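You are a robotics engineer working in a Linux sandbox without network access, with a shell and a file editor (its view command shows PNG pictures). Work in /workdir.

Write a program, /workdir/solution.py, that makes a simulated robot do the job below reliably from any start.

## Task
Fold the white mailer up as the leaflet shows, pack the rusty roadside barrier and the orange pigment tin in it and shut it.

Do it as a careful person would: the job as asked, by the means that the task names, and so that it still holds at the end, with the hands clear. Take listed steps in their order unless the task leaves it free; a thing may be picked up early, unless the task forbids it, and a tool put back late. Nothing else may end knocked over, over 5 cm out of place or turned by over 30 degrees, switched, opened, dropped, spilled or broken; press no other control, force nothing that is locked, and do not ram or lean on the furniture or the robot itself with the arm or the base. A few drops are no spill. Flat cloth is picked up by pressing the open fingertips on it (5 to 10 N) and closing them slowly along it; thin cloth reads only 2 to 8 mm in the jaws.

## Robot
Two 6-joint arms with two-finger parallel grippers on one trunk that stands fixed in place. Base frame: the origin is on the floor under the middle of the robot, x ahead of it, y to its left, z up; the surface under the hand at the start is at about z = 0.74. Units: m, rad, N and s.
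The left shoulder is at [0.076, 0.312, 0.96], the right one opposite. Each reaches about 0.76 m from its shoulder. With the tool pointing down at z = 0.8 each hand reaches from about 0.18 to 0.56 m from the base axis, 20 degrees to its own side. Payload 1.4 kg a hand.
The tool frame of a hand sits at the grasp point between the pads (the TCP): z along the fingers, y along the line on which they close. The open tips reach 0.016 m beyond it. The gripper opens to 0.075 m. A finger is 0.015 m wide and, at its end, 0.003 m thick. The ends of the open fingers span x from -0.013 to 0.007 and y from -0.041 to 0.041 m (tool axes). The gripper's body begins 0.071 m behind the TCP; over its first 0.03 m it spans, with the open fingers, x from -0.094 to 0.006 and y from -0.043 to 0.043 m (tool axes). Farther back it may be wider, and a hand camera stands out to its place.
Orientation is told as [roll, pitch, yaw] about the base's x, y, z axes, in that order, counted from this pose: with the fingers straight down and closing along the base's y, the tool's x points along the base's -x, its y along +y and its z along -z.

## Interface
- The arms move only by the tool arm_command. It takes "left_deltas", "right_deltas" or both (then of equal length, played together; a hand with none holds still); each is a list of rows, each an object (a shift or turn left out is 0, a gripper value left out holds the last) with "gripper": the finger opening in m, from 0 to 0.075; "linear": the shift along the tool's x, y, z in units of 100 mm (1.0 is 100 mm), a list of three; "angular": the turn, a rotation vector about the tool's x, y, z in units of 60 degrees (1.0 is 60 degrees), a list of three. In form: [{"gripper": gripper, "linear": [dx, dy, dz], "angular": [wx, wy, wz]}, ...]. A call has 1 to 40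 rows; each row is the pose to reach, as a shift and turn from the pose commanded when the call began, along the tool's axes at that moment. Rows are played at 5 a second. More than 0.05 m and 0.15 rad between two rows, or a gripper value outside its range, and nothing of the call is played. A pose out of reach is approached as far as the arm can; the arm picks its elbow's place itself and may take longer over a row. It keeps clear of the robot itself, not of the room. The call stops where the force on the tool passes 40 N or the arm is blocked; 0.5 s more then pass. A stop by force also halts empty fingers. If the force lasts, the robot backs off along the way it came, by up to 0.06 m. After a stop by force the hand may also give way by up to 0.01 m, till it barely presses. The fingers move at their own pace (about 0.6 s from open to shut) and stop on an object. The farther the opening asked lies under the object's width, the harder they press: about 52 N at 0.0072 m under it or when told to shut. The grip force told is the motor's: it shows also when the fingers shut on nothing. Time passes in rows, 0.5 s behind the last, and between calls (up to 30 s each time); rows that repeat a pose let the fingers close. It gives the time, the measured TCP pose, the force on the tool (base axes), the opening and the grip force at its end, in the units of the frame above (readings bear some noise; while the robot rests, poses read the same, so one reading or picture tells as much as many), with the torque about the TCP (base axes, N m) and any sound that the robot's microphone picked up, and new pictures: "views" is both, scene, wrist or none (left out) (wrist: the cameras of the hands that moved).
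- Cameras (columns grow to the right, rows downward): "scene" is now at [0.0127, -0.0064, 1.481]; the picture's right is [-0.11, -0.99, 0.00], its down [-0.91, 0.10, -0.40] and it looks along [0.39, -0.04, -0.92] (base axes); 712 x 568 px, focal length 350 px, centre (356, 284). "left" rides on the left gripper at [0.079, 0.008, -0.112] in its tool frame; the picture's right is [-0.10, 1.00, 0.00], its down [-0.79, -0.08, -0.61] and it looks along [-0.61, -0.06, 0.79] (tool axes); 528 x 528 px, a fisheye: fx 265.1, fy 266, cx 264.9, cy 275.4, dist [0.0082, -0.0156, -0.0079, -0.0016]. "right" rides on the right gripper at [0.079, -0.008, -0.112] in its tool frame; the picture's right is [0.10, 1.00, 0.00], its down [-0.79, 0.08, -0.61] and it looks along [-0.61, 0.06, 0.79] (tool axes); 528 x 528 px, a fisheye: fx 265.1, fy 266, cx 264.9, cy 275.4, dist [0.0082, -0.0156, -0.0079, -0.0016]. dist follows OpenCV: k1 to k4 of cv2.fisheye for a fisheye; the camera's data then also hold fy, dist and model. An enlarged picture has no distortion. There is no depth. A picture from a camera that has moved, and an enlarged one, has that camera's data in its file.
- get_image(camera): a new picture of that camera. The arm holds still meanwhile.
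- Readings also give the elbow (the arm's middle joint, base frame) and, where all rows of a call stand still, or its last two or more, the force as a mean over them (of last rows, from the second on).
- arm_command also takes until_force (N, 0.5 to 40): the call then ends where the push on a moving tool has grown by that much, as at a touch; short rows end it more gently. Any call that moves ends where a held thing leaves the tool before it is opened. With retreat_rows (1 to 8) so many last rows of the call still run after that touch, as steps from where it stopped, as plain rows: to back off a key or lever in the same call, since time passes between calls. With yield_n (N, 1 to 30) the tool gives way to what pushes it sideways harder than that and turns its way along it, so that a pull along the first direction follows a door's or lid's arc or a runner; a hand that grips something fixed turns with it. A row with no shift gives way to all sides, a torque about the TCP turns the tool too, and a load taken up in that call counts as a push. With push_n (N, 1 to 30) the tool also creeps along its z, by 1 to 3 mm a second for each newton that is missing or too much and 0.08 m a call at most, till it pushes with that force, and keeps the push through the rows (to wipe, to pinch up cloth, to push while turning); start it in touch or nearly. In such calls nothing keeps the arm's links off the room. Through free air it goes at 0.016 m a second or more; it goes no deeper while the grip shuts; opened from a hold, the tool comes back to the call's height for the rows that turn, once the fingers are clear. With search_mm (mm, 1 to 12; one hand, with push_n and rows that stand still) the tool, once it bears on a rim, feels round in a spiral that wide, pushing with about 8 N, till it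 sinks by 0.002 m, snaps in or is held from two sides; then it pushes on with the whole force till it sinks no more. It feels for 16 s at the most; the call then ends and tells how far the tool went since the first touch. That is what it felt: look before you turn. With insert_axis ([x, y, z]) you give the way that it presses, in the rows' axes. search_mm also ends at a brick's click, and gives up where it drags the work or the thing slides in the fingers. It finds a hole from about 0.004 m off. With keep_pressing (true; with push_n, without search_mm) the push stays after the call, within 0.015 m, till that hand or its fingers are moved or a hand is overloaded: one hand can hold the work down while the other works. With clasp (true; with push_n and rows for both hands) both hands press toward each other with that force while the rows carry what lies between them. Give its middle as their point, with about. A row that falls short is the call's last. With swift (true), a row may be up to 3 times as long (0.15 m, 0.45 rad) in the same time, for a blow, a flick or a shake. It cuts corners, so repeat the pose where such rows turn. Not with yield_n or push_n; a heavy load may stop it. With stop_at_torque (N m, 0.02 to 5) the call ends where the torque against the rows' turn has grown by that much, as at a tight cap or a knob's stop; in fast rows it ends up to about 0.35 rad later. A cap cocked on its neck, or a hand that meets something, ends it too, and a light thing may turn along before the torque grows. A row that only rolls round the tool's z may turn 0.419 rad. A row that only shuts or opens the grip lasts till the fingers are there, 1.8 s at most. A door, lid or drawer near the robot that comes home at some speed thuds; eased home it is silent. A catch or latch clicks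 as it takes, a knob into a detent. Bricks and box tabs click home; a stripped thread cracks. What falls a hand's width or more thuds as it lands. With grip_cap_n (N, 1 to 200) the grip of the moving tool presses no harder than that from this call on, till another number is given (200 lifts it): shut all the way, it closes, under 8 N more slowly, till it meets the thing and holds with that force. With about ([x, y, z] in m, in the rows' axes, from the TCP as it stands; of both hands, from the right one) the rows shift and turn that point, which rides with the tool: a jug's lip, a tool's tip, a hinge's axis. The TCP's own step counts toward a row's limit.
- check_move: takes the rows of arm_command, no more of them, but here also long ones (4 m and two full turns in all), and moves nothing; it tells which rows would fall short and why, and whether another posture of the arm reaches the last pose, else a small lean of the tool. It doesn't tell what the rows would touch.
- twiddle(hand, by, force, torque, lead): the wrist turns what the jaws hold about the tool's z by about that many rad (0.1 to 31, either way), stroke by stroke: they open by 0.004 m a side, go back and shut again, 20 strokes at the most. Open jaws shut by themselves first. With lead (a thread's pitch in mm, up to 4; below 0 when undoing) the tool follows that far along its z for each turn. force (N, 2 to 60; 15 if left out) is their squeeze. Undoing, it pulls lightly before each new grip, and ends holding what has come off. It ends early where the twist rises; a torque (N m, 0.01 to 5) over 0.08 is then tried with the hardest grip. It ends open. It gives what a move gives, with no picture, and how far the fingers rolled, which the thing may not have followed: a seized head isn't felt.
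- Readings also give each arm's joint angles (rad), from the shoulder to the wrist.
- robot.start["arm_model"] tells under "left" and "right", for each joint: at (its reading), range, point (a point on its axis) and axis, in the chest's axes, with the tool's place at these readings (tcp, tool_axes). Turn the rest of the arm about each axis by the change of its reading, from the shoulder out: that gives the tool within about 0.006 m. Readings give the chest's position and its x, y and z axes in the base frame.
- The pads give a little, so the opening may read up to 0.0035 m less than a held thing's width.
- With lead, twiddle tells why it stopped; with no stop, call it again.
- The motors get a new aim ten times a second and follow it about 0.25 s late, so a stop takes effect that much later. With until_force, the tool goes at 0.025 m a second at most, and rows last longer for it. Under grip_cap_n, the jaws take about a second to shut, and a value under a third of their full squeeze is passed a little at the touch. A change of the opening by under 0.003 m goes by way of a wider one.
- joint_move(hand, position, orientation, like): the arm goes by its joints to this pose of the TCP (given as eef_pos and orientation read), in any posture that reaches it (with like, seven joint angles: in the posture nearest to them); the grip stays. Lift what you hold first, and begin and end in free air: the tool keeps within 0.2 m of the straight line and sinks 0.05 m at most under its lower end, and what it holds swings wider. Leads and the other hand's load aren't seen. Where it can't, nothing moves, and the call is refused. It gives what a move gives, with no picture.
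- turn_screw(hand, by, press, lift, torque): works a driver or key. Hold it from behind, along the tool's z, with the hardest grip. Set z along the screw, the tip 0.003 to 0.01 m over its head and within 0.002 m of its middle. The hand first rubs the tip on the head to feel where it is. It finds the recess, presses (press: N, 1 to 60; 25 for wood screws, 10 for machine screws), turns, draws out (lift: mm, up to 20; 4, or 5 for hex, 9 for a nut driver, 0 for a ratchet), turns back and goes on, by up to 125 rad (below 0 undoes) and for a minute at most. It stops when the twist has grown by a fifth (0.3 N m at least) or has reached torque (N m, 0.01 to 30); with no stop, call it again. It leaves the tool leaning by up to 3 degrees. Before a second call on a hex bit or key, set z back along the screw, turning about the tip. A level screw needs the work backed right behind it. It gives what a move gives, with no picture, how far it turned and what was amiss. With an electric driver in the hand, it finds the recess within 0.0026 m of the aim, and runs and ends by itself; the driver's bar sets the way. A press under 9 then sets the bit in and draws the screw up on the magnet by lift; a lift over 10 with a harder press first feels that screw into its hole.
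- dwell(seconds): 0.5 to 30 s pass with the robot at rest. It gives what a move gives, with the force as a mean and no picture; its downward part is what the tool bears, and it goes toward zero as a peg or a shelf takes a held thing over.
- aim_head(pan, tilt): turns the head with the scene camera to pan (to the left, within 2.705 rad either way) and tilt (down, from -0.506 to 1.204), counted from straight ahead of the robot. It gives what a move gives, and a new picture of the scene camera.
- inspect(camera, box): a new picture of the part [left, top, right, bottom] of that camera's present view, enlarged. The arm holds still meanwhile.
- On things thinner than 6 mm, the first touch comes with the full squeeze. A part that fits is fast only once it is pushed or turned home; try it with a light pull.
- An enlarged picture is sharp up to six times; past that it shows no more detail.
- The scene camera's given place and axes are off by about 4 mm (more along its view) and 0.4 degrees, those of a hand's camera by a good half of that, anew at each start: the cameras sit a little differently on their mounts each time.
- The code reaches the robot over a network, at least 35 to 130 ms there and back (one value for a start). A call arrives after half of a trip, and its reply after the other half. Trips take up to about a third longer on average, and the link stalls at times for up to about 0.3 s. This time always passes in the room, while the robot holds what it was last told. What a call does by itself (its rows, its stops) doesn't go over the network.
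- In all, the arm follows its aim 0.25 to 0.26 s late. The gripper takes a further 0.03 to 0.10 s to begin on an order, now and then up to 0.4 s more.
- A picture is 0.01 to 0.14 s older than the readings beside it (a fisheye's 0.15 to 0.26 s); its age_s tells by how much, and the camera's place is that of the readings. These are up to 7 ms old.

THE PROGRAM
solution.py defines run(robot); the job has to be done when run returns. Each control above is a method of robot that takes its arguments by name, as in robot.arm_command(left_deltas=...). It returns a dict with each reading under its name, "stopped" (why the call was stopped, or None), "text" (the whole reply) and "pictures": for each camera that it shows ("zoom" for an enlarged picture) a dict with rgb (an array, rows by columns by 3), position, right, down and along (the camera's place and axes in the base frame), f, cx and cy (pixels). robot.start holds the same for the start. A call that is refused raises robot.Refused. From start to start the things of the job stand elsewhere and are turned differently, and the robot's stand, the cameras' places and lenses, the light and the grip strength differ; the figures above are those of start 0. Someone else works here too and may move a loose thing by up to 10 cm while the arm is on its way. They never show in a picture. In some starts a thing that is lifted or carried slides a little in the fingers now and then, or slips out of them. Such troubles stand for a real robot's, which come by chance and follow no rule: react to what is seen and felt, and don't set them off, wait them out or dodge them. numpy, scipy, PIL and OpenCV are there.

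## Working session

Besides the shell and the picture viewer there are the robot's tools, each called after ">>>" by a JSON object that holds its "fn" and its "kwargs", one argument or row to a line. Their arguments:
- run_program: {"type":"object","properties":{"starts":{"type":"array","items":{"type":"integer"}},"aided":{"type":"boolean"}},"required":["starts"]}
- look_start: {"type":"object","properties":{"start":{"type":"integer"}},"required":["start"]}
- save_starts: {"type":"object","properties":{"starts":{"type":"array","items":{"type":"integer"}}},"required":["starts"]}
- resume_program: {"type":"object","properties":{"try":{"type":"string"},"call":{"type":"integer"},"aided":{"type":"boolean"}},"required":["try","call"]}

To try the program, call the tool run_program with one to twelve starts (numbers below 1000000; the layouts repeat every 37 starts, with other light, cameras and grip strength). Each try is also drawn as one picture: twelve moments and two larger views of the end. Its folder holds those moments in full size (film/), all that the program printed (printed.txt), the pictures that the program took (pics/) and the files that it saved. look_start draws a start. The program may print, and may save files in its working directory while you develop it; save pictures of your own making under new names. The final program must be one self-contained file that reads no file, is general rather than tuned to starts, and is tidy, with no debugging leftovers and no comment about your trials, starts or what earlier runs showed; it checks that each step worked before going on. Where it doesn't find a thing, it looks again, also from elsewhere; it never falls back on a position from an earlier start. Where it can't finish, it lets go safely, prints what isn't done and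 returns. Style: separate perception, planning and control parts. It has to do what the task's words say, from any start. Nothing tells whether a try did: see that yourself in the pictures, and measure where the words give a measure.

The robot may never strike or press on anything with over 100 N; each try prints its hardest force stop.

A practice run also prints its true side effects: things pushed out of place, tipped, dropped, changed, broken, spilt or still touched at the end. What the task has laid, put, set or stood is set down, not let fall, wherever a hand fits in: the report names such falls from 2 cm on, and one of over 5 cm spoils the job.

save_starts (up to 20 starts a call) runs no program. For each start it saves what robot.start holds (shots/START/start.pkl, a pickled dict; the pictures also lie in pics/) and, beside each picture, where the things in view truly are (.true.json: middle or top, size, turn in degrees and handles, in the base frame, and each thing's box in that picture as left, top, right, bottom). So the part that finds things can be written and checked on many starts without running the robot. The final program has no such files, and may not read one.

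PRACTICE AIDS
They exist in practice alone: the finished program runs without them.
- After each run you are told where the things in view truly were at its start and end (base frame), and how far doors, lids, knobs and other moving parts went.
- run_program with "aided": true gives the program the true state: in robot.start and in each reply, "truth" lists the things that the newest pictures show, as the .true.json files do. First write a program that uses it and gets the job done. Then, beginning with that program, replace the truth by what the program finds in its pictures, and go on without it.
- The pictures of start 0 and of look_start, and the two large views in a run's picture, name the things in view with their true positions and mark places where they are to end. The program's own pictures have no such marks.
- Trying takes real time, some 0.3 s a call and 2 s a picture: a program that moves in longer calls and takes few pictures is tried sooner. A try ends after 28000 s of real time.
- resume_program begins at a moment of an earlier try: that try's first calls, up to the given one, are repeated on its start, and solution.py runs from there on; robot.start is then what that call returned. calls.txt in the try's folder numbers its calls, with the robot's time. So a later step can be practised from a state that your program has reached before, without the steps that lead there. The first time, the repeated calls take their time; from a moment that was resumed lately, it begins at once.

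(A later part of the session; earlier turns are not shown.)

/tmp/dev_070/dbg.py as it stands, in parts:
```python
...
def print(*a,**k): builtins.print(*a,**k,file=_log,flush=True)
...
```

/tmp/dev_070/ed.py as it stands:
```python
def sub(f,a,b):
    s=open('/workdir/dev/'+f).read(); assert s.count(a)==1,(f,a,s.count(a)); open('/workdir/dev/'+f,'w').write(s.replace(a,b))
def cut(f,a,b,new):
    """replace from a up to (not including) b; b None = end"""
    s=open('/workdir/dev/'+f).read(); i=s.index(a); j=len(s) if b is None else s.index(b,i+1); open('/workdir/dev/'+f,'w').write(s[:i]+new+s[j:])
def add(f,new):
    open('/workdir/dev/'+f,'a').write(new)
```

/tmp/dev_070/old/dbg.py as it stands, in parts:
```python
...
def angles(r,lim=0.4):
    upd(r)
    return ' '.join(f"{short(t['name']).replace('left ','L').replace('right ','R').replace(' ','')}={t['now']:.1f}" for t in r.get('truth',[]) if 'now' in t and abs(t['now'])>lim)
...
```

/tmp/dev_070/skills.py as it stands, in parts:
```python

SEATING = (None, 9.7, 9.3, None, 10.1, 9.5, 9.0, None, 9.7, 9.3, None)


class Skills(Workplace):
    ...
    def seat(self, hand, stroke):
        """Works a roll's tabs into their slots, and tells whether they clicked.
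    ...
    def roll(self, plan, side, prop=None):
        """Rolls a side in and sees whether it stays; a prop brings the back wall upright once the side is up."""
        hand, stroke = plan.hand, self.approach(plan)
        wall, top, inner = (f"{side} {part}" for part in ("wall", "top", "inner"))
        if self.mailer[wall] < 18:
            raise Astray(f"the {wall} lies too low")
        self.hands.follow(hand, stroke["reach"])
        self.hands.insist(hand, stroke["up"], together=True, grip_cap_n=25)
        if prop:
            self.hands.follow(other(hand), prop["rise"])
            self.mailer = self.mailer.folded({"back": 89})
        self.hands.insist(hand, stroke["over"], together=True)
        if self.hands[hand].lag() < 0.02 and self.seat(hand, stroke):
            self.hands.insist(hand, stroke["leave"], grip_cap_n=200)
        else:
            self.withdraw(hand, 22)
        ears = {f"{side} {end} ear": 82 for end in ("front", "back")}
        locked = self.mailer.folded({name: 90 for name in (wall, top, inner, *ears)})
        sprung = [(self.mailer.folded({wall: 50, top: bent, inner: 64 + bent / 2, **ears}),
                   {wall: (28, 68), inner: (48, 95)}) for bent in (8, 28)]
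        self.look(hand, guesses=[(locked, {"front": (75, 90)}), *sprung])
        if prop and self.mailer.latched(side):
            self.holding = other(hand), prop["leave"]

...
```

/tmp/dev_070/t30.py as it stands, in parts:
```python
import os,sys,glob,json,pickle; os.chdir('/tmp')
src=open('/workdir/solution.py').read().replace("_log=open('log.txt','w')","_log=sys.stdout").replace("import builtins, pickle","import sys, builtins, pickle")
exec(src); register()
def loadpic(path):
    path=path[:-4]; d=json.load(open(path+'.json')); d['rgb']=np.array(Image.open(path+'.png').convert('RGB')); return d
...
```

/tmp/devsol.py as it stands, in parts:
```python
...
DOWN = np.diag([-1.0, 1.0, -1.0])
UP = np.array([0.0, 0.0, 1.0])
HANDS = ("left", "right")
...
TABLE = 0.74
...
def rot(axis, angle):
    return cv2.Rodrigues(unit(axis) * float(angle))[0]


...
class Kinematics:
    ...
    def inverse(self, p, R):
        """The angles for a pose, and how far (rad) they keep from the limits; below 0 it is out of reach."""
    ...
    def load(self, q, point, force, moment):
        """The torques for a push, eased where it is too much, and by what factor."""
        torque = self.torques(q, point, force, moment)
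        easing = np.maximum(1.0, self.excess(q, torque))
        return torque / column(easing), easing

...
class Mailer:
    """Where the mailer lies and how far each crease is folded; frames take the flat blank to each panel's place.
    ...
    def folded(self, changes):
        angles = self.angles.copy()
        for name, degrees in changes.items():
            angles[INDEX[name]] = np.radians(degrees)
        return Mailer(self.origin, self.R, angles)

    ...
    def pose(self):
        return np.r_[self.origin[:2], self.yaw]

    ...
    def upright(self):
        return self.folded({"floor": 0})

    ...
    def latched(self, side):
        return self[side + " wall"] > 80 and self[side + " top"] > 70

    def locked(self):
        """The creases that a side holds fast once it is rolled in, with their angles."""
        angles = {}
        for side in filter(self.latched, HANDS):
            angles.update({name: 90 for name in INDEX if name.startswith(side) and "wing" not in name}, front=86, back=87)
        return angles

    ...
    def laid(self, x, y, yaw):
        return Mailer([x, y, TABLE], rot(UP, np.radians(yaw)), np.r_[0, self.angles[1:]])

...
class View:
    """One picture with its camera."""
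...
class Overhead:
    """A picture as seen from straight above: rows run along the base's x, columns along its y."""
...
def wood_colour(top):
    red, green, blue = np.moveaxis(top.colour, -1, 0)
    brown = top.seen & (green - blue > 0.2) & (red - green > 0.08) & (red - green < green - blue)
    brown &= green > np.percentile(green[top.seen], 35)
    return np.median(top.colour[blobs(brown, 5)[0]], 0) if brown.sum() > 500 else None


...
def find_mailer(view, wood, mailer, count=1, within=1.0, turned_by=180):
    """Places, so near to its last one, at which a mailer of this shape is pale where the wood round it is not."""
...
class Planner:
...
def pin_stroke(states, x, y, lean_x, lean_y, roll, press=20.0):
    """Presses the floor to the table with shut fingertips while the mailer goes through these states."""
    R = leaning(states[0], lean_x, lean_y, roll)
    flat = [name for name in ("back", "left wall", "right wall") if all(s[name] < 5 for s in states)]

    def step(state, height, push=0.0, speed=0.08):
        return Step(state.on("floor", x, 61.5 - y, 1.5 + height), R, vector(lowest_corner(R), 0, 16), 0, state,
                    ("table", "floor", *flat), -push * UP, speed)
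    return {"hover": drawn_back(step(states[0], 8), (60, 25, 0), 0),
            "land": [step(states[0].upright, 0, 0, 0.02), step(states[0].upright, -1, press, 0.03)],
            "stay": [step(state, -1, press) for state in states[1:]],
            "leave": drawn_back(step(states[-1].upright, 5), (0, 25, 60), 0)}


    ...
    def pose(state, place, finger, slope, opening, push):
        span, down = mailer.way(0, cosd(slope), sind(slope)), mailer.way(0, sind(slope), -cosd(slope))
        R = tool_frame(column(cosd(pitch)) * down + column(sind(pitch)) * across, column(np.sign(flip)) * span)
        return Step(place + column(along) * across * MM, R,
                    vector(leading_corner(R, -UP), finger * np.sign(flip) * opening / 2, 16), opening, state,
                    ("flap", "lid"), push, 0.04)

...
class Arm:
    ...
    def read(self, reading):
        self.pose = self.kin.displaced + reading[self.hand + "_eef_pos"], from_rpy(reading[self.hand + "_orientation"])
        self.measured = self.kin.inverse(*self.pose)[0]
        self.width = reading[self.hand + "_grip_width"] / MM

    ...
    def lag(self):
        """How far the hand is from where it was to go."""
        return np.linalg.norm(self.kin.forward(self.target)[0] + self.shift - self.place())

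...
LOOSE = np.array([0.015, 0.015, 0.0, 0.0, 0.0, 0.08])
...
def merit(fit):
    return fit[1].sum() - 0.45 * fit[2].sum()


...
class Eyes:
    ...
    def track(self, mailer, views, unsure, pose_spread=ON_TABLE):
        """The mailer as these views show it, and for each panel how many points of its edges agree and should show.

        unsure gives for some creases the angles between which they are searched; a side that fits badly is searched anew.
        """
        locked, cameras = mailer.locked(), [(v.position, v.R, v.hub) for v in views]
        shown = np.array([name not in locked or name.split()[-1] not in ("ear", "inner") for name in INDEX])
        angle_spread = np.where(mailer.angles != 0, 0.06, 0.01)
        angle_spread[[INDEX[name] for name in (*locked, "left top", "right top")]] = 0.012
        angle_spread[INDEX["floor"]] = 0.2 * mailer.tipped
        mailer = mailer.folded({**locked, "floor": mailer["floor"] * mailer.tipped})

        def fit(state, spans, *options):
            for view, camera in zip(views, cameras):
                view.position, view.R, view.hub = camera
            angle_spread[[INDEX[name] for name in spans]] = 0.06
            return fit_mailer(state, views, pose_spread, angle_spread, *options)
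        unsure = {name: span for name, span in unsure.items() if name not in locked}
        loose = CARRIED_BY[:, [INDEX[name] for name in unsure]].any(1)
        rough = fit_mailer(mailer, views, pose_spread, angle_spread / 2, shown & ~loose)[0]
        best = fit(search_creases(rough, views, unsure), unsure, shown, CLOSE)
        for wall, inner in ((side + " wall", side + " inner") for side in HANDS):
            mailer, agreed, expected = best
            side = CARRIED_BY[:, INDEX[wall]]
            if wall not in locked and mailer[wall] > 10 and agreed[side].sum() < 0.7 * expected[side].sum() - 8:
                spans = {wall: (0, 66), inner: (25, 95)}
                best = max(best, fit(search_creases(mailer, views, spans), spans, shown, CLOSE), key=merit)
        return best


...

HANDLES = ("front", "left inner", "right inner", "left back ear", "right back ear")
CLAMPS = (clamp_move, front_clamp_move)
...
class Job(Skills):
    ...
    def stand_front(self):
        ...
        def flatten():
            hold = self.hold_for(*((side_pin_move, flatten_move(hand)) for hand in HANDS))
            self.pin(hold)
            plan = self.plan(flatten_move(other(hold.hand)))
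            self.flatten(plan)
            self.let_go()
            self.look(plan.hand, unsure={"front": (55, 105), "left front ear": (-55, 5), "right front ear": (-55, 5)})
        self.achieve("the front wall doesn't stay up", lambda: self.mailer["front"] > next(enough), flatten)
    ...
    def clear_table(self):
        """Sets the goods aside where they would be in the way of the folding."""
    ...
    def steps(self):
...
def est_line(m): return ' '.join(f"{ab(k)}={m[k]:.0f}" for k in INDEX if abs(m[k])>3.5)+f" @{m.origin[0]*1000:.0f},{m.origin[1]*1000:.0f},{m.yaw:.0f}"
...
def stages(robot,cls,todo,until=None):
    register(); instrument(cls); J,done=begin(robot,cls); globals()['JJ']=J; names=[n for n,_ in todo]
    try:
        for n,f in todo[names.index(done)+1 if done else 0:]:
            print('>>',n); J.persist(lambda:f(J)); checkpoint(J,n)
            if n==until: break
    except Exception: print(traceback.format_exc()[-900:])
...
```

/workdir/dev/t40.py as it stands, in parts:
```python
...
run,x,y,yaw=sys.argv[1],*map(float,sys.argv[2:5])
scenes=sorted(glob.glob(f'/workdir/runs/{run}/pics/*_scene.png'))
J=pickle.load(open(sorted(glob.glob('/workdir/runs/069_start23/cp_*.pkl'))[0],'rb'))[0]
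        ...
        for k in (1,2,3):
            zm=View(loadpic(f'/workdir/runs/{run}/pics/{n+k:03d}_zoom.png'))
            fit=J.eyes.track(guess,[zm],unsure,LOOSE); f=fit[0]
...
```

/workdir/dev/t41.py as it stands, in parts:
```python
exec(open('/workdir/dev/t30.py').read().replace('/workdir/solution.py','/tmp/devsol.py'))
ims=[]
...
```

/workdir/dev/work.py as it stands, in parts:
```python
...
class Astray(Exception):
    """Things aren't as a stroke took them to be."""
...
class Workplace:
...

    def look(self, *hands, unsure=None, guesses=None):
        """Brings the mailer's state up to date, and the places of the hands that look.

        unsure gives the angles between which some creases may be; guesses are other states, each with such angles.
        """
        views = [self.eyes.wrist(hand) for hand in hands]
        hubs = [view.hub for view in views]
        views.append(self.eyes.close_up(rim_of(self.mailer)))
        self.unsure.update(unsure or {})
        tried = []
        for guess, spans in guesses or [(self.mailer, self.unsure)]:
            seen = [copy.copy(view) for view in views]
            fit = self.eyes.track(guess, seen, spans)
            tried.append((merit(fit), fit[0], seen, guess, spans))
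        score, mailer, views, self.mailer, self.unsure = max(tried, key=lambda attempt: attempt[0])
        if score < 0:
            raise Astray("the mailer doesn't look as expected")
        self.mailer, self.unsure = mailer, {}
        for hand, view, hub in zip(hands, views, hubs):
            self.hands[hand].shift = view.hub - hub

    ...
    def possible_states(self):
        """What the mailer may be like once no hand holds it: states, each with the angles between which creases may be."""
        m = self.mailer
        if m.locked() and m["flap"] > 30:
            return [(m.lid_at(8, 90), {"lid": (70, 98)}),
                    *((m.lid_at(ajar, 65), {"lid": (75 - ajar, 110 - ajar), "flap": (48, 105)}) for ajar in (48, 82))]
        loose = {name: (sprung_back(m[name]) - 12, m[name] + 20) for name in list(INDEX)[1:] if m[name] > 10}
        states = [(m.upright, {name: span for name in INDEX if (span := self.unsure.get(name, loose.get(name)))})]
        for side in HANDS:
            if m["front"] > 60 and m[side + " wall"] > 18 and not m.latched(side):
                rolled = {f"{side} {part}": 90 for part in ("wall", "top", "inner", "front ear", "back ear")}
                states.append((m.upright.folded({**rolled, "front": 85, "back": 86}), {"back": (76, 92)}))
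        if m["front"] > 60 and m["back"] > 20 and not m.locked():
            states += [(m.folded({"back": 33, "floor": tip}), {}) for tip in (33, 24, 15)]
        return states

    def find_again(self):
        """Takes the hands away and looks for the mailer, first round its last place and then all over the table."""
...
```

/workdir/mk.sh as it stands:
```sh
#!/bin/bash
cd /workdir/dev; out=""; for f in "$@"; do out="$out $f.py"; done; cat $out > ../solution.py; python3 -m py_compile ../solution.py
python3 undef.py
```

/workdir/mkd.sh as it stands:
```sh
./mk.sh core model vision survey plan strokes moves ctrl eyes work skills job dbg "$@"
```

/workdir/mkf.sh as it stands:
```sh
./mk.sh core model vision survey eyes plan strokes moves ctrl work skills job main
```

```bash
cd /workdir; for r in runs/06[789]_start*; do awk -v r=$r '/^>> right/{f=1} /^>> left/{f=0} f&&/roll:leave|withdraw/{w=$0; n=0; g=1} f&&g&&/ look /{ if(n==0) print r, substr(w,1,60); print "   " substr($0,1,270); n++; if(n>=3) g=0}' $r/log.txt | head -8; done | sed -e 's/Lfe=[0-9-]* Lbe=[0-9-]* //g' -e 's/Rfe=[0-9-]* Rbe=[0-9-]* //g' | cut -c1-210 | head -150
```

```text
runs/068_start1   [441] roll:leave R tip[95, 14, 93] err[0, -1, -1] w=28.3 F
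     [443] look 230/296 front=84 back=87 Linner=40 Rwall=90 Rtop=90 Rinner=90 @408,92,-82 | true:  408,93,-82
     [443] look 237/394 front=83 back=87 Linner=41 Rwall=34 Rtop=8 Rinner=55 @409,93,-82 | true: Rwall=90 Rtop=91 Rinner=88 408,93,-82
     [443] look 250/397 front=83 back=87 Linner=41 Rwall=-5 Rtop=28 Rinner=92 @408,93,-82 | true: Rwall=90 Rtop=91 Rinner=88 408,93,-82
runs/068_start16   [401] roll:leave R tip[96, 11, 84] err[1, -4, -10] w=28.2 
     [403] look 244/336 front=85 back=87 Linner=44 Rwall=90 Rtop=90 Rinner=90 @418,87,-81 | true:  419,84,-80
     [403] look 247/404 front=85 back=89 Linner=46 Rwall=28 Rtop=8 Rinner=56 @418,88,-80 | true: Rwall=90 Rtop=91 Rinner=89 419,84,-80
     [403] look 252/401 front=85 back=89 Linner=46 Rwall=33 Rtop=28 Rinner=41 @418,88,-81 | true: Rwall=90 Rtop=91 Rinner=89 419,84,-80
runs/068_start17   [424] roll:leave R tip[95, 14, 93] err[0, -1, -1] w=28.1 F
     [426] look 234/293 front=84 back=87 Linner=45 Rwall=90 Rtop=90 Rinner=90 @408,90,-83 | true:  404,96,-83
     [426] look 219/334 front=84 back=88 Linner=45 Rwall=65 Rtop=8 Rinner=29 @408,92,-83 | true: Rwall=90 Rtop=91 Rinner=89 404,96,-83
     [426] look 226/342 front=84 back=88 Linner=45 Rwall=61 Rtop=28 Rinner=83 @408,92,-83 | true: Rwall=90 Rtop=91 Rinner=89 404,96,-83
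runs/068_start3   [381] roll:leave R tip[94, 14, 95] err[-1, -1, 0] w=28.1 F
     [383] look 247/303 front=84 back=87 Linner=42 Rwall=90 Rtop=90 Rinner=90 @409,88,-81 | true:  403,87,-81
     [383] look 262/395 front=84 back=88 Linner=43 Rwall=38 Rtop=8 Rinner=51 @409,89,-81 | true: Rwall=90 Rtop=90 Rinner=89 403,87,-81
     [383] look 251/401 front=84 back=88 Linner=43 Rwall=23 Rtop=28 Rinner=51 @409,89,-81 | true: Rwall=90 Rtop=90 Rinner=89 403,87,-81
runs/068_start37   [400] roll:leave R tip[94, 15, 92] err[-1, 0, -3] w=28.3 F
     [402] look 251/319 front=84 back=87 Linner=43 Rwall=90 Rtop=90 Rinner=90 @416,87,-82 | true:  413,82,-82
     [402] look 232/360 front=84 back=88 Linner=43 Rwall=67 Rtop=8 Rinner=48 @416,87,-82 | true: Rwall=90 Rtop=91 Rinner=88 413,82,-82
     [402] look 236/376 front=84 back=89 Linner=43 Rwall=52 Rtop=28 Rinner=49 @416,87,-82 | true: Rwall=90 Rtop=91 Rinner=88 413,82,-82
runs/068_start39   [333] withdraw: R tip[90, -5, 127] err[0, 2, 2] w=45.4 F[-
     [335] look 190/348 front=85 back=87 Linner=46 Rwall=90 Rtop=90 Rinner=90 @404,88,-80 | true: Lbe=87 Rfe=78 Rwall=50 Rtop=13 Rinner=69 410,85,-80
     [335] look 302/391 front=78 back=88 Linner=45 Rwall=48 Rtop=8 Rinner=76 @413,88,-80 | true: Rfe=78 Rtop=13 Rinner=69 410,85,-80
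     [335] look 296/385 front=78 back=89 Linner=45 Rwall=47 Rtop=28 Rinner=56 @413,88,-80 | true: Rfe=78 Rtop=13 Rinner=69 410,85,-80
runs/068_start39   [389] roll:leave R tip[95, 16, 94] err[0, 0, 0] w=28.3 F[2
     [391] look 235/300 front=84 back=87 Linner=46 Rwall=89 Rtop=90 Rinner=90 @412,87,-80 | true: Lbe=87 409,84,-80
     [391] look 244/379 front=84 back=90 Linner=46 Rwall=40 Rtop=8 Rinner=55 @412,87,-80 | true: Rwall=90 Rtop=92 Rinner=88 409,84,-80
     [391] look 231/351 front=84 back=89 Linner=46 Rwall=47 Rtop=28 Rinner=50 @412,87,-80 | true: Rwall=90 Rtop=92 Rinner=88 409,84,-80
runs/068_start45   [432] roll:leave R tip[95, 16, 95] err[0, 1, 1] w=28.0 F[0
     [434] look 235/295 front=84 back=87 Linner=43 Rwall=90 Rtop=90 Rinner=90 @406,86,-80 | true:  402,81,-80
     [434] look 223/344 front=84 back=87 Linner=44 Rwall=66 Rtop=8 Rinner=50 @406,86,-80 | true: Rwall=90 Rtop=91 Rinner=88 402,81,-80
     [434] look 224/352 front=84 back=87 Linner=44 Rwall=61 Rtop=28 Rinner=30 @406,86,-80 | true: Rwall=90 Rtop=91 Rinner=88 402,81,-80
runs/068_start5   [399] roll:leave R tip[96, 19, 95] err[1, 3, 0] w=28.1 F[-
     [401] look 200/271 front=84 back=87 Linner=35 Rwall=90 Rtop=90 Rinner=90 @409,94,-85 | true:  407,91,-85
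     [401] look 200/314 front=83 back=87 Linner=35 Rwall=68 Rtop=8 Rinner=49 @409,95,-85 | true: Lbe=88 Rwall=90 Rtop=90 Rinner=89 407,91,-85
     [401] look 196/325 front=83 back=88 Linner=35 Rwall=57 Rtop=28 Rinner=86 @409,95,-85 | true: Lbe=88 Rwall=90 Rtop=90 407,91,-85
runs/068_start50   [396] roll:leave R tip[99, 19, 92] err[4, 4, -2] w=28.1 F[
     [398] look 234/309 front=85 back=87 Linner=43 Rwall=90 Rtop=90 Rinner=90 @408,92,-81 | true:  406,98,-81
     [398] look 213/324 front=85 back=88 Linner=43 Rwall=69 Rtop=8 Rinner=55 @407,93,-81 | true: Rwall=90 Rtop=92 Rinner=88 406,98,-81
     [398] look 208/349 front=85 back=89 Linner=44 Rwall=50 Rtop=28 Rinner=51 @408,92,-81 | true: Rwall=90 Rtop=92 Rinner=88 406,98,-81
runs/068_start52   [384] withdraw: L tip[50, -125, 90] err[1, 2, -1] w=54.1 F
     [387] look 243/420 front=16 Linner=66 Rwall=39 Rinner=39 @428,27,-72 | true: Linner=47 433,27,-72 z36 tilt35
     [388] look 41/407 front=38 Linner=71 Rwall=39 Rinner=37 @452,122,-111 | true: Linner=47 433,27,-72 z36 tilt35
     [389] look 88/460 front=49 Linner=77 Rwall=65 Rinner=36 @501,-22,-36 | true: Linner=47 433,27,-72 z36 tilt35
runs/068_start52   [399] withdraw: L tip[-248, 11, 180] err[-1, -1, 0] w=42.2
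     [402] look 246/421 front=-11 Linner=62 Rwall=40 Rinner=39 @442,7,-69 | true:  447,7,-69 z35 tilt34
     [403] look 60/410 front=17 back=9 Linner=59 Rwall=60 Rinner=75 @520,-73,-23 | true:  447,7,-69 z35 tilt34
     [404] look 48/449 front=-9 back=5 Linner=63 Rwall=32 Rinner=47 @455,86,-104 | true:  447,7,-69 z35 tilt34
runs/069_start20   [456] withdraw: L tip[-96, 72, 130] err[0, 1, 3] w=45.9 F[
     [459] look 287/468 front=78 back=60 Linner=56 Rwall=24 Rinner=36 @416,230,-57 | true: Linner=42 416,220,-57
     [460] look 70/441 front=76 back=7 Linner=52 Rwall=31 Rinner=46 @316,293,-100 | true: Lbe=76 Linner=42 416,220,-57
     [461] look 88/450 floor=25 front=80 back=27 Linner=44 Lwing=-4 Rwall=15 Rinner=67 @391,197,-56 | true: Lbe=76 Lwing=0 416,220,-57
runs/069_start21   [508] withdraw: L tip[-94, 75, 135] err[2, -1, 3] w=46.2 F
     [511] look 420/462 front=81 back=40 Linner=46 Rwall=26 Rinner=35 @406,173,-51 | true:  405,170,-51
     [512] look 96/450 floor=36 front=81 back=26 lid=-7 Linner=46 Rwall=8 Rinner=62 Rwing=-4 @366,134,-49 | true: Lbe=76 405,170,-51
     [513] look 51/434 floor=33 front=83 back=32 Linner=44 Rwall=54 Rinner=34 @282,198,-89 | true: Lbe=76 405,170,-51
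runs/069_start21   [540] withdraw: L tip[-94, 66, 118] err[2, -1, 1] w=45.9 F
     [543] look 410/459 front=81 back=41 Linner=49 Rwall=28 Rinner=32 @436,191,-67 | true: Lfe=81 Linner=43 436,186,-67
     [544] look 69/467 floor=31 front=82 back=32 Linner=45 Rwall=24 Rinner=36 @326,284,-108 | true: Lbe=76 436,186,-67
     [545] look 81/414 floor=40 front=82 back=33 Lwall=-4 Linner=45 Rwall=22 Rinner=34 @375,156,-67 | true: Lbe=76 Lwall=0 436,186,-67
runs/069_start22   [525] roll:leave R tip[96, 15, 95] err[1, 0, 0] w=28.2 F[3
     [527] look 226/305 front=84 back=87 Linner=44 Rwall=90 Rtop=90 Rinner=90 @407,67,-79 | true:  394,76,-79
     [527] look 217/345 front=84 back=90 Linner=44 Rwall=66 Rtop=8 Rinner=50 @407,68,-79 | true: Rwall=90 Rtop=91 Rinner=88 394,76,-79
     [527] look 214/359 front=84 back=90 Linner=44 Rwall=48 Rtop=28 Rinner=50 @407,69,-79 | true: Rwall=90 Rtop=91 Rinner=88 394,76,-79
runs/069_start23   [498] roll:leave R tip[96, 20, 94] err[1, 1, -1] w=28.1 F[
     [500] look 222/280 front=84 back=87 Linner=42 Rwall=90 Rtop=90 Rinner=90 @392,114,-86 | true: Lfe=81 385,112,-86
     [500] look 213/343 front=84 back=87 Linner=42 Rwall=63 Rtop=8 Rinner=54 @392,114,-86 | true: Lfe=81 Rwall=90 Rtop=92 Rinner=88 385,112,-86
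     [500] look 211/328 front=84 back=87 Linner=42 Rwall=63 Rtop=28 Rinner=76 @392,114,-86 | true: Lfe=81 Rwall=90 Rtop=92 Rinner=88 385,112,-86
runs/069_start24   [351] withdraw: L tip[-94, 70, 124] err[2, 1, 1] w=46.2 F[
     [354] look 420/461 front=84 back=41 Linner=49 Rwall=33 Rinner=45 @402,134,-86 | true: Linner=45 402,135,-86
     [355] look 72/392 floor=42 front=86 back=33 Linner=47 Rwall=40 Rinner=54 @335,112,-85 | true:  402,135,-86
     [356] look 49/462 floor=32 front=87 back=36 lid=4 Linner=47 Rwall=26 Rinner=42 Rwing=5 @290,197,-124 | true:  402,135,-86
runs/069_start24   [374] withdraw: L tip[-94, 62, 123] err[2, 1, 3] w=46.2 F[
     [377] look 431/461 front=84 back=40 Linner=48 Rwall=33 Rinner=45 @414,123,-84 | true:  414,125,-83
     [378] look 78/397 floor=40 front=84 back=33 Linner=49 Lwing=-4 Rwall=32 Rinner=65 Rwing=4 @352,102,-83 | true:  414,125,-83
     [379] look 56/484 floor=37 front=85 back=35 lid=4 Linner=48 Rwall=41 Rinner=29 @334,253,-125 | true:  414,125,-83
runs/069_start25   [439] roll:leave R tip[96, 15, 94] err[1, -1, 0] w=28.1 F[
     [441] look 253/324 front=85 back=87 Linner=33 Rwall=90 Rtop=90 Rinner=90 @416,91,-80 | true:  411,92,-80
     [441] look 229/346 front=85 back=88 Linner=33 Rwall=68 Rtop=8 Rinner=51 @416,91,-80 | true: Rwall=90 Rtop=91 Rinner=88 411,92,-80
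     [441] look 233/370 front=85 back=88 Linner=33 Rwall=38 Rtop=28 Rinner=98 @416,92,-80 | true: Rwall=90 Rtop=91 Rinner=88 411,92,-80
runs/069_start44   [436] withdraw: L tip[-97, 79, 135] err[0, 0, 0] w=46.1 F[
     [439] look 408/460 front=85 back=41 Linner=47 Rwall=27 Rinner=46 @382,222,-59 | true: Linner=44 378,217,-59
     [440] look 75/422 floor=28 front=85 back=29 Lwall=-5 Linner=39 Rwall=27 Rinner=49 @471,324,-58 | true: Lbe=76 Lwall=0 Linner=44 378,217,-59
     [441] look 57/463 floor=36 front=86 back=34 Linner=45 Rwall=25 Rinner=48 @258,292,-98 | true: Lbe=76 378,217,-59
runs/069_start44   [468] withdraw: L tip[-97, 78, 198] err[1, -1, 0] w=46.1 F
     [471] look 411/461 front=84 back=41 Linner=46 Rwall=25 Rinner=48 @375,222,-48 | true:  370,217,-48
     [472] look 94/450 floor=32 front=84 back=31 Linner=45 Rwall=11 Rinner=62 @343,184,-47 | true: back=41 Lbe=76 370,217,-48
     [473] look 52/429 floor=29 front=84 back=30 Linner=45 Rwall=26 Rinner=47 @448,354,-63 | true: back=41 Lbe=76 370,217,-48
runs/069_start83   [346] withdraw: L tip[-95, 73, 123] err[1, 1, 2] w=46.0 F[
     [349] look 451/461 front=83 back=41 Linner=44 Rwall=32 Rinner=42 @406,99,-81 | true:  406,97,-81
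     [350] look 377/405 front=82 back=41 Linner=43 Rwall=29 Rinner=48 @405,98,-81 | true:  406,97,-81
     [351] look 373/418 front=82 back=40 Linner=44 Rwall=31 Rinner=44 @406,99,-81 | true:  406,97,-81
runs/069_start83   [402] roll:leave R tip[94, 15, 92] err[-1, 0, -2] w=28.0 F
     [404] look 214/294 front=84 back=87 Linner=42 Rwall=90 Rtop=90 Rinner=90 @403,102,-83 | true:  402,101,-83
     [404] look 208/332 front=84 back=88 Linner=43 Rwall=67 Rtop=8 Rinner=56 @403,102,-83 | true: Rwall=90 Rtop=90 Rinner=89 402,101,-83
     [404] look 215/348 front=84 back=88 Linner=43 Rwall=42 Rtop=28 Rinner=96 @403,102,-83 | true: Rwall=90 Rtop=90 Rinner=89 402,101,-83
runs/069_start89   [413] withdraw: L tip[-100, 63, 129] err[-1, -1, 1] w=46.1
     [416] look 406/459 front=83 back=41 Linner=47 Rwall=34 Rinner=38 @403,102,-76 | true: Linner=43 395,103,-75
     [417] look 97/457 floor=22 front=85 back=32 Linner=48 Rwall=19 Rinner=66 @377,91,-75 | true: Linner=43 395,103,-75
     [418] look 60/395 floor=40 front=82 back=33 lid=-4 Linner=44 Rwall=29 Rinner=45 @284,200,-117 | true:  395,103,-75
runs/069_start89   [441] withdraw: L tip[-112, 61, 99] err[-2, 1, 0] w=13.9 F
     [444] look 334/466 front=81 back=52 flap=4 Linner=38 Lwing=-5 Rwall=27 Rinner=46 @425,80,-76 | true: Linner=42 414,86,-76
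     [445] look 69/398 front=77 back=16 Linner=64 Rinner=50 @403,-3,-44 | true: Linner=42 414,86,-76
     [446] look 53/367 front=95 back=21 Linner=57 Rwall=44 Rinner=28 @333,171,-111 | true: Linner=42 414,86,-76
```

```bash
cd /workdir; cat > /tmp/p.py <<'E'
from ed import *
sub('work.py','''    def look(self, *hands, unsure=None, guesses=None):''','''    def look(self, *hands, unsure=None, guesses=None, head_start=0):''')
sub('work.py','''guesses are other states, each with such angles.
''','''guesses are other states, each with such angles.
        head_start is the merit by which another guess has to beat the first.
''')
sub('work.py','''            fit = self.eyes.track(guess, seen, spans)
            tried.append((merit(fit), fit[0], seen, guess, spans))
        score, mailer, views, self.mailer, self.unsure = max(tried, key=lambda attempt: attempt[0])
        if score < 0:
            raise Astray("the mailer doesn't look as expected")
        self.mailer, self.unsure = mailer, {}
''','''            tried.append((self.eyes.track(guess, seen, spans), seen, guess, spans))
        fit, views, self.mailer, self.unsure = max(tried, key=lambda one: merit(one[0]) + head_start * (one is tried[0]))
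        if merit(fit) < 0:
            raise Astray("the mailer doesn't look as expected")
        self.mailer, self.unsure = fit[0], {}
''')
sub('skills.py','''        if self.hands[hand].lag() < 0.02 and self.seat(hand, stroke):
''','''        clicked = self.hands[hand].lag() < 0.02 and self.seat(hand, stroke)
        if clicked:
''')
sub('skills.py','''*sprung])
''','''*sprung], head_start=CLICK_MERIT * clicked)
''')
sub('skills.py','''9.7, 9.3, None)
''','''9.7, 9.3, None)
CLICK_MERIT = 50
''')
E
PYTHONPATH=dev python3 /tmp/p.py
cat > /tmp/m.py <<'E'
import re,glob
out=[]
for f in sorted(glob.glob('/workdir/runs/06[4-9]_start*/log.txt')):
    L=open(f).read().split('\n')
    for i in range(1,len(L)-2):
        m=[re.match(r'\s+\[(\d+)\] look (\d+)/(\d+)(.*)\| true:(.*)',l) for l in L[i:i+3]]
        if all(m) and len({x[1] for x in m})==1 and re.search(r'top=(8|2\d|\d)\b',m[1][4]) and ('roll:leave' in L[i-1] or 'withdraw' in L[i-1]) and 'lid=' not in m[1][4].replace('lid=-','').replace('lid=4','') :
            s=[int(x[2])-0.45*int(x[3]) for x in m]
            out.append(('click' if 'roll:leave' in L[i-1] else 'none',L[i-1].split()[2],'SPRUNG' if re.search(r'[LR]top=',m[0][5]) else 'latched',round(s[0]-max(s[1:]))))
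import collections
d=collections.defaultdict(list)
for a,b,c,v in out: d[a,b,c].append(v)
for k,v in d.items(): print(k,sorted(v))
E
python3 /tmp/m.py; sed -n 1,58p dev/dbg.py | cut -c1-220; sed -n 73,140p dev/dbg.py | cut -c1-220
```

```text
('click', 'R', 'latched') [18, 19, 21, 23, 25, 26, 27, 27, 28, 30, 32, 33, 34, 34, 37]
('click', 'L', 'latched') [32, 34, 37, 37, 39, 40, 42, 42, 43, 43, 43, 44, 47, 48]
('none', 'R', 'SPRUNG') [-93]
('click', 'L', 'SPRUNG') [37]

np.set_printoptions(precision=3, suppress=True, linewidth=220)
import builtins, pickle, os, time, sys, traceback, linecache, re
from PIL import Image
_log=open('log.txt','w')
def print(*a,**k): builtins.print(*a,**k,file=_log,flush=True)
TR={}
def short(n): return n[13:].replace('outer wall','wall').replace('wall top','top').replace('inner wall','inner').replace('lid wing','wing').replace('tuck flap','flap').replace('front wall','front').replace('back wall','b
def ab(n): return n.replace('left ','L').replace('right ','R').replace('front ear','fe').replace('back ear','be').replace(' ','')
class Spy:
    def __init__(s,robot,n=0): s.r=robot; s.n=n; s.start=robot.start; s.Refused=robot.Refused; s.fresh={}; s.t=0; s.upd(robot.start)
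    def upd(s,r):
        s.t=r.get('time',s.t)
        for t in r.get('truth',[]):
            k=short(t['name']) if 'now' in t else t['name']; TR[k]=t['now'] if 'now' in t else t; s.fresh[k]=s.n
    def __getattr__(s,name):
        f=getattr(s.r,name)
        def call(**k):
            assert time.time()-T0<LIMIT,'time up'
            r=f(**k); s.n+=1; s.upd(r); open('texts.txt','a').write(f'#{s.n} {name} '+str({a:(len(b) if isinstance(b,list) else b) for a,b in k.items()})+'\n'+str(r.get('text'))+'\n')
            if r.get('stopped'): print(f'   !! call {s.n} stopped:',r['stopped'])
            if 'out of reach' in r.get('text',''): print(f'   !! call {s.n}',[l for l in r['text'].split('\n') if 'out of reach' in l][0][45:])
            if 'heard' in r.get('text',''): print(f'   ~~ call {s.n}',r['text'][r['text'].index('heard'):].split('\n')[0])
            return r
        return call
SPY=JJ=None
def truth_line(m=None):
    out=[f"{ab(k)}={TR[k]:.0f}{'' if SPY.fresh[k]==SPY.n else '?'}" for k in INDEX if k in TR and abs(TR[k])>1.5]
    t=TR.get('white mailer')
    if t: out.append(f"@{t['centre'][0]*1000:.0f},{t['centre'][1]*1000:.0f},{t['yaw']:.0f}"+(f" z{t['centre'][2]*1000-741:.0f} tilt{t['tilt']}" if t['tilt'] or t['centre'][2]>0.7425 else ''))
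    return ' '.join(out)
def est_line(m): return ' '.join(f"{ab(k)}={m[k]:.0f}" for k in INDEX if abs(m[k])>3.5)+f" @{m.origin[0]*1000:.0f},{m.origin[1]*1000:.0f},{m.yaw:.0f}"
def diff_line(m):
    t=TR.get('white mailer')
    if not t: return ''
    return 'true: '+' '.join(f"{ab(k)}={TR[k]:.0f}" for k in INDEX if k in TR and SPY.fresh[k]>=SPY.n-1 and abs(TR[k]-m[k])>3.5)+' '+truth_line().split('@')[-1]
LAST={}
def changes():
    out=[f"{ab(k)}={TR[k]:.0f}" for k in INDEX if k in TR and abs(TR[k]-LAST.get(k,0))>1.5]
    LAST.update({k:TR[k] for k in INDEX if k in TR and abs(TR[k]-LAST.get(k,0))>1.5})
    return ' '.join(out)+' @'+truth_line().split('@')[-1]
def overlay(view,m):
    im=view.rgb.copy(); im[view.blocked]=im[view.blocked]*0.6+[0,0,60]
    panel,place,pix,nor=outline_in(view,m.frames)
    if len(pix):
      off,f=find_edges(view,pix,nor,3)
      for p,o,ff in zip(pix,off,f): cv2.circle(im,tuple(np.round(p*16).astype(int).tolist()),16,(0,200,0) if ff and abs(o)<1.5 else (255,0,0),-1,cv2.LINE_AA,4)
    return im
def tell(J,h,tag):
    a=J.hands[h]; m=J.mailer; R=a.kin.forward(a.angles())[1]
    loc=lambda p:np.round((p-m.origin)@m.R*1000).astype(int).tolist()
    e=(a.place()-a.kin.forward(a.target)[0]-a.shift)@m.R*1000
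    print(f"  [{SPY.n}] {tag} {h[0].upper()} tip{loc(a.place(TIP))} err{np.round(e).astype(int).tolist()} w={a.width:.1f} F{np.round(np.array(J.hands.reply[h+"_force"])@m.R).astype(int).tolist()} |",changes())
def snap(J,h=None,scene=True):
    if h: J.eyes.wrist(h)
    if scene: J.eyes.close_up(rim_of(J.mailer))
def instrument(cls):
    track=Eyes.track
            if not tag.endswith((':reach',':hover',':ease')) or not ok or 'take' in tag: tell(JJ,hand,tag)
        return ok
    Hands.play=play2
    fa=cls.find_again
    def fa2(s): print('  !! ASTRAY',(['']*3+traceback.format_exc().strip().split('\n'))[-3].strip()[-30:],repr(sys.exc_info()[1])); ASTRAYS.append(1); assert len(ASTRAYS)<=RECOVER; return fa(s)
    cls.find_again=fa2
    choose=Planner.choose
    def choose2(s,hand,build,ranges,*a,**k):
        c,v=choose(s,hand,build,ranges,*a,**k)
        s.count=getattr(s,'count',0)+1
        return c,v
    Planner.choose=choose2
    app=cls.set_out
    def app2(s,*plans):
        for plan in plans: print(f"  plan({s.planner.count}) {plan.move.what} {plan.hand[0].upper()} {plan.cost:.1f}",' '.join(f'{k}={x:.0f}' for k,x in plan.values.items())); s.planner.count=0
        return app(s,*plans)
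    cls.set_out=app2
def checkpoint(J,name):
    r=J.hands.robot; rep=J.hands.reply; J.hands.robot=J.eyes.robot=None; J.hands.reply={k:v for k,v in rep.items() if k!='pictures'}
    pickle.dump((J,SPY.n,dict(TR)),open(f'cp_{name}.pkl','wb')); J.hands.robot=J.eyes.robot=r
    print(f'== {name} call {SPY.n} t={SPY.t:.0f} real={time.time()-T0:.0f} cpu={time.process_time():.0f}')
T0=time.time()
def begin(robot,cls):
    """new job, or the one of /workdir/resume.txt when resumed"""
    global SPY
    if robot.start.get('time',0)>0.5:
        path=open('/workdir/resume.txt').read().strip(); J,n,tr=pickle.load(open(path,'rb'))
        SPY=Spy(robot,n); TR.update(tr); SPY.fresh={k:0 for k in TR}; J.hands.robot=J.eyes.robot=SPY; J.__class__=cls; J.__dict__.setdefault('unsure',{}); J.__dict__.setdefault('calibrated',True); J.hands.__dict__.setdef
        for h in HANDS:
            J.hands[h].kin.__dict__.setdefault('displaced',np.zeros(3)); J.eyes.errors[h]=np.r_[J.eyes.errors[h],0,0,0][:15]
        return J,path.split('cp_')[-1][:-4]
    SPY=Spy(robot); return cls(SPY),None
def stages(robot,cls,todo,until=None):
    register(); instrument(cls); J,done=begin(robot,cls); globals()['JJ']=J; names=[n for n,_ in todo]
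    try:
        for n,f in todo[names.index(done)+1 if done else 0:]:
            print('>>',n); J.persist(lambda:f(J)); checkpoint(J,n)
            if n==until: break
    except Exception: print(traceback.format_exc()[-900:])
def register():
    import types
    m=types.ModuleType('sol'); sys.modules['sol']=m; mine=Mailer.__module__
    for k,v in list(globals().items()):
        if isinstance(v,type) and v.__module__==mine: v.__module__='sol'; setattr(m,k,v)
def cal(J):
    J.calibrate(); print([(h,np.degrees(J.eyes.errors[h][:6]).round(1),(J.eyes.errors[h][12:]*1000).round()) for h in HANDS],(J.eyes.head_error*1000).round())
    J.look()
def sur(J):
    J.survey(); r=J.room; print(np.round([r.near,r.far,r.right,r.left],3),est_line(J.mailer),{k:(b.centre.round(3).tolist(),round(np.degrees(b.yaw))) for k,b in J.room.blocks.items()})
EACH=False; RECOVER=6; ASTRAYS=[]; LIMIT=4100
```

```bash
cd /workdir; cat > dev/t42.py <<'E'
exec(open('/workdir/dev/t30.py').read().replace('/workdir/solution.py','/tmp/devsol.py'))
run,n=sys.argv[1],int(sys.argv[2])
scenes=sorted(glob.glob(f'/workdir/runs/{run}/pics/*_scene.png'))
J=pickle.load(open('/workdir/runs/069_start23/cp_front.pkl','rb'))[0]
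v=View(loadpic(scenes[1])); wood=wood_colour(Overhead(v,(0.1,-0.6),(0.95,0.75),0.005))
def V(p):
    v=View(loadpic(p)); v.spread=np.array([0.004,0.004,0.004,0.005,0.005,0.005]); return v
view=V(f'/workdir/runs/{run}/pics/{n}_scene.png')
m=Mailer([0.4,0.1,TABLE],np.eye(3)).laid(0.41,0.09,-81).folded({'front':85,'back':88,'right wall':60,'right top':8,'right inner':55,'left inner':44,'left back ear':80,'right back ear':80,'left front ear':80,'right front ear':80})
st=m.folded({k:90 for k in ('right wall','right top','right inner','right front ear','right back ear')}).folded({'front':85,'back':86})
for g in find_mailer(view,wood,st,3,0.16,48):
  for k in (1,2):
    for un in ({},{'lid':(-15,10)}):
        fit=J.eyes.track(g,[V(f'/workdir/runs/{run}/pics/{n+k:03d}_zoom.png')],un,LOOSE); f=fit[0]
        print(k,un,g.pose.round(3),'->',fit[1].sum(),fit[2].sum(),f.pose.round(3),{k:round(f[k]) for k in ('back','front','lid','flap','left inner')})
E
(timeout 25 python3 dev/t42.py 070_start29 440 > /tmp/a.txt 2>&1 &) ; timeout 25 python3 dev/t42.py 070_start30 407 > /tmp/b.txt 2>&1; sleep 0.5; cat /tmp/a.txt /tmp/b.txt
```

```text
1 {} [  0.42   0.12 -89.  ] -> 337 395.0 [  0.414   0.116 -90.323] {'back': 84, 'front': 85, 'lid': -1, 'flap': 0, 'left inner': 44}
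1 {'lid': (-15, 10)} [  0.42   0.12 -89.  ] -> 335 395.0 [  0.414   0.116 -90.219] {'back': 86, 'front': 84, 'lid': -4, 'flap': 0, 'left inner': 44}
2 {} [  0.42   0.12 -89.  ] -> 347 395.0 [  0.414   0.116 -90.334] {'back': 84, 'front': 85, 'lid': -1, 'flap': 0, 'left inner': 44}
2 {'lid': (-15, 10)} [  0.42   0.12 -89.  ] -> 344 395.0 [  0.414   0.117 -90.247] {'back': 86, 'front': 84, 'lid': -4, 'flap': 0, 'left inner': 44}
1 {} [  0.42   0.11 -93.  ] -> 320 364.0 [  0.42    0.108 -93.219] {'back': 84, 'front': 84, 'lid': -1, 'flap': 0, 'left inner': 45}
1 {'lid': (-15, 10)} [  0.42   0.11 -93.  ] -> 328 362.0 [  0.419   0.108 -93.151] {'back': 86, 'front': 84, 'lid': -4, 'flap': 0, 'left inner': 44}
2 {} [  0.42   0.11 -93.  ] -> 318 364.0 [  0.42    0.108 -93.204] {'back': 84, 'front': 84, 'lid': -1, 'flap': 0, 'left inner': 45}
2 {'lid': (-15, 10)} [  0.42   0.11 -93.  ] -> 328 362.0 [  0.419   0.108 -93.147] {'back': 86, 'front': 84, 'lid': -4, 'flap': 0, 'left inner': 44}
```

```bash
cd /workdir; grep -h -A1 "roll:leave L" runs/06[4-9]_start*/log.txt | grep "true:.*top=" | cut -c1-250; cat > dev/t43.py <<'E'
exec(open('/workdir/dev/t42.py').read().split('for g in find_mailer')[0])
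g=find_mailer(view,wood,st,3,0.16,48)[0]; rng=np.random.default_rng(1); pic=loadpic(f'/workdir/runs/{run}/pics/{n+1:03d}_zoom.png')
D=rng.uniform(-1,1,(10,3))*[0.007,0.007,3.5]
for un in ({},{'lid':(-15,10)}):
    out=[]
    for d in D:
        v=View(pic); v.spread=np.array([0.0015]*5+[0.002])
        fit=J.eyes.track(g.laid(*(g.pose+d)),[v],un,LOOSE); out.append(round(100*fit[1].sum()/fit[2].sum()))
    print(run,un,out)
E
(timeout 28 python3 dev/t43.py 070_start29 440 > /tmp/a.txt 2>&1 &) ; timeout 28 python3 dev/t43.py 070_start30 407 > /tmp/b.txt 2>&1; sleep 1; cat /tmp/a.txt /tmp/b.txt
```

```text
  [471] look 235/334 front=84 back=87 Lfe=90 Lbe=90 Lwall=90 Ltop=90 Linner=90 Rfe=90 Rbe=90 Rwall=90 Rtop=90 Rinner=90 @440,32,-95 | true: Rtop=85 Rinner=95 438,28,-95
070_start29 {} [83, 83, 83, 83, 83, 83, 82, 82, 83, 82]
070_start30 {} [81, 81, 81, 81, 81, 81, 81, 81, 81, 81]
070_start30 {'lid': (-15, 10)} [79, 79, 79, 79, 79, 79, 79, 79, 79, 80]
```

```bash
cd /workdir; cat > /tmp/p.py <<'E'
from ed import *
sub('work.py','''            if m["front"] > 60 and m[side + " wall"] > 18 and not m.latched(side):
                rolled = {f"{side} {part}": 90 for part in ("wall", "top", "inner", "front ear", "back ear")}
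                states.append((m.upright.folded({**rolled, "front": 85, "back": 86}), {"back": (76, 92)}))
''','''            if m["front"] > 60 and m[side + " top"] > 5 and not m.latched(side):
                rolled = m.upright.folded({side + " wall": 90, side + " top": 90})
                states.append((rolled.folded(rolled.locked()), {}))
''')
E
PYTHONPATH=dev python3 /tmp/p.py; ./mkd.sh e29 >/dev/null; cp solution.py /tmp/devsol.py; ./mkf.sh; cp solution.py /tmp/final_071.py
cat > dev/t44.py <<'E'
exec(open('/workdir/dev/t30.py').read().replace('/workdir/solution.py','/tmp/devsol.py'))
run,first=sys.argv[1],int(sys.argv[2])
scenes=sorted(glob.glob(f'/workdir/runs/{run}/pics/*_scene.png'))
J=pickle.load(open('/workdir/runs/069_start23/cp_front.pkl','rb'))[0]; J.eyes.head_error=np.zeros(6)
J.wood=wood_colour(Overhead(View(loadpic(scenes[1])),(0.1,-0.6),(0.95,0.75),0.005))
for h in HANDS:
    a=J.hands[h]; a.measured=a.kin.inverse(np.array([0.17,0.55*a.kin.side,1.0]),rot(UP,0.9*a.kin.side)@DOWN)[0]; a.torque=np.zeros(6)
class Rob:
    k=-7
    def aim_head(s,**o): s.k+=1; s.n=int(scenes[s.k][-13:-10]); print('head',s.n); return {'pictures':{'scene':loadpic(scenes[s.k])}}
    def inspect(s,**o): return {'pictures':{'zoom':loadpic(f'/workdir/runs/{run}/pics/{s.n+1:03d}_zoom.png')}}
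J.eyes.robot=Rob(); J.clear_hands=lambda:None; J.find_goods=lambda n:None
J.mailer=Mailer([0.4,0.1,TABLE],np.eye(3)).laid(0.41,0.09,-81).folded({'front':84,'back':41,'right wall':60,'right top':8,'right inner':55,'left inner':44,'left back ear':80,'right back ear':82,'left front ear':80,'right front ear':82})
J.unsure={"back": (15, 50), **{s + " back ear": (55, 90) for s in HANDS}}
J.find_again(); print(run,est_line(J.mailer),J.mailer.latched('right'))
E
cat > dev/e30.py <<'E'

EACH=False; RECOVER=14; LIMIT=2760
def nth(i): return lambda J:J.steps()[i][1]()
def right(J):
    globals()['CLICK_MERIT']=-300
    try: J.steps()[6][1]()
    finally: globals()['CLICK_MERIT']=50
STAGES=[('sur',sur),('cal',cal),('aside',lambda J:J.clear_table()),('edges',nth(3)),('ends',nth(4)),('front',nth(5)),('right',right),('left',nth(7))]
def run(robot):
    stages(robot,Job,STAGES)
    raise SystemError("partial check: stopped on purpose after the side walls")
E
(timeout 40 python3 dev/t44.py 070_start29 440 > /tmp/a.txt 2>&1 &) ; timeout 40 python3 dev/t44.py 070_start30 407 > /tmp/b.txt 2>&1; sleep 3; cat /tmp/a.txt /tmp/b.txt; diff /tmp/final_070.py solution.py
```

```text
head 440
head 407
070_start30 front=84 back=84 Lfe=82 Lbe=76 Linner=46 Rfe=90 Rbe=90 Rwall=90 Rtop=90 Rinner=90 @417,107,-93 True
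2019c2019
<     def look(self, *hands, unsure=None, guesses=None):
---
>     def look(self, *hands, unsure=None, guesses=None, head_start=0):
2022a2023
>         head_start is the merit by which another guess has to beat the first.
2031,2034c2032,2034
<             fit = self.eyes.track(guess, seen, spans)
<             tried.append((merit(fit), fit[0], seen, guess, spans))
<         score, mailer, views, self.mailer, self.unsure = max(tried, key=lambda attempt: attempt[0])
<         if score < 0:
---
>             tried.append((self.eyes.track(guess, seen, spans), seen, guess, spans))
>         fit, views, self.mailer, self.unsure = max(tried, key=lambda one: merit(one[0]) + head_start * (one is tried[0]))
>         if merit(fit) < 0:
2036c2036
<         self.mailer, self.unsure = mailer, {}
---
>         self.mailer, self.unsure = fit[0], {}
2074a2075,2078
>         for side in HANDS:
>             if m["front"] > 60 and m[side + " top"] > 5 and not m.latched(side):
>                 rolled = m.upright.folded({side + " wall": 90, side + " top": 90})
>                 states.append((rolled.folded(rolled.locked()), {}))
2127a2132
> CLICK_MERIT = 50
2260c2265,2266
<         if self.hands[hand].lag() < 0.02 and self.seat(hand, stroke):
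---
>         clicked = self.hands[hand].lag() < 0.02 and self.seat(hand, stroke)
>         if clicked:
2268c2274
<         self.look(hand, guesses=[(locked, {"front": (75, 90)}), *sprung])
---
>         self.look(hand, guesses=[(locked, {"front": (75, 90)}), *sprung], head_start=CLICK_MERIT * clicked)
```

```bash
cd /workdir; cat /tmp/a.txt; ./mkd.sh e30; python3 -c "import ast;ast.parse(open('solution.py').read())"; tail -12 solution.py
```

```text
head 440
070_start29 front=85 back=84 Lfe=77 Lbe=72 Linner=44 Rfe=90 Rbe=90 Rwall=90 Rtop=90 Rinner=90 @413,118,-90 True
EACH=False; RECOVER=6; ASTRAYS=[]; LIMIT=4100

EACH=False; RECOVER=14; LIMIT=2760
def nth(i): return lambda J:J.steps()[i][1]()
def right(J):
    globals()['CLICK_MERIT']=-300
    try: J.steps()[6][1]()
    finally: globals()['CLICK_MERIT']=50
STAGES=[('sur',sur),('cal',cal),('aside',lambda J:J.clear_table()),('edges',nth(3)),('ends',nth(4)),('front',nth(5)),('right',right),('left',nth(7))]
def run(robot):
    stages(robot,Job,STAGES)
    raise SystemError("partial check: stopped on purpose after the side walls")
```

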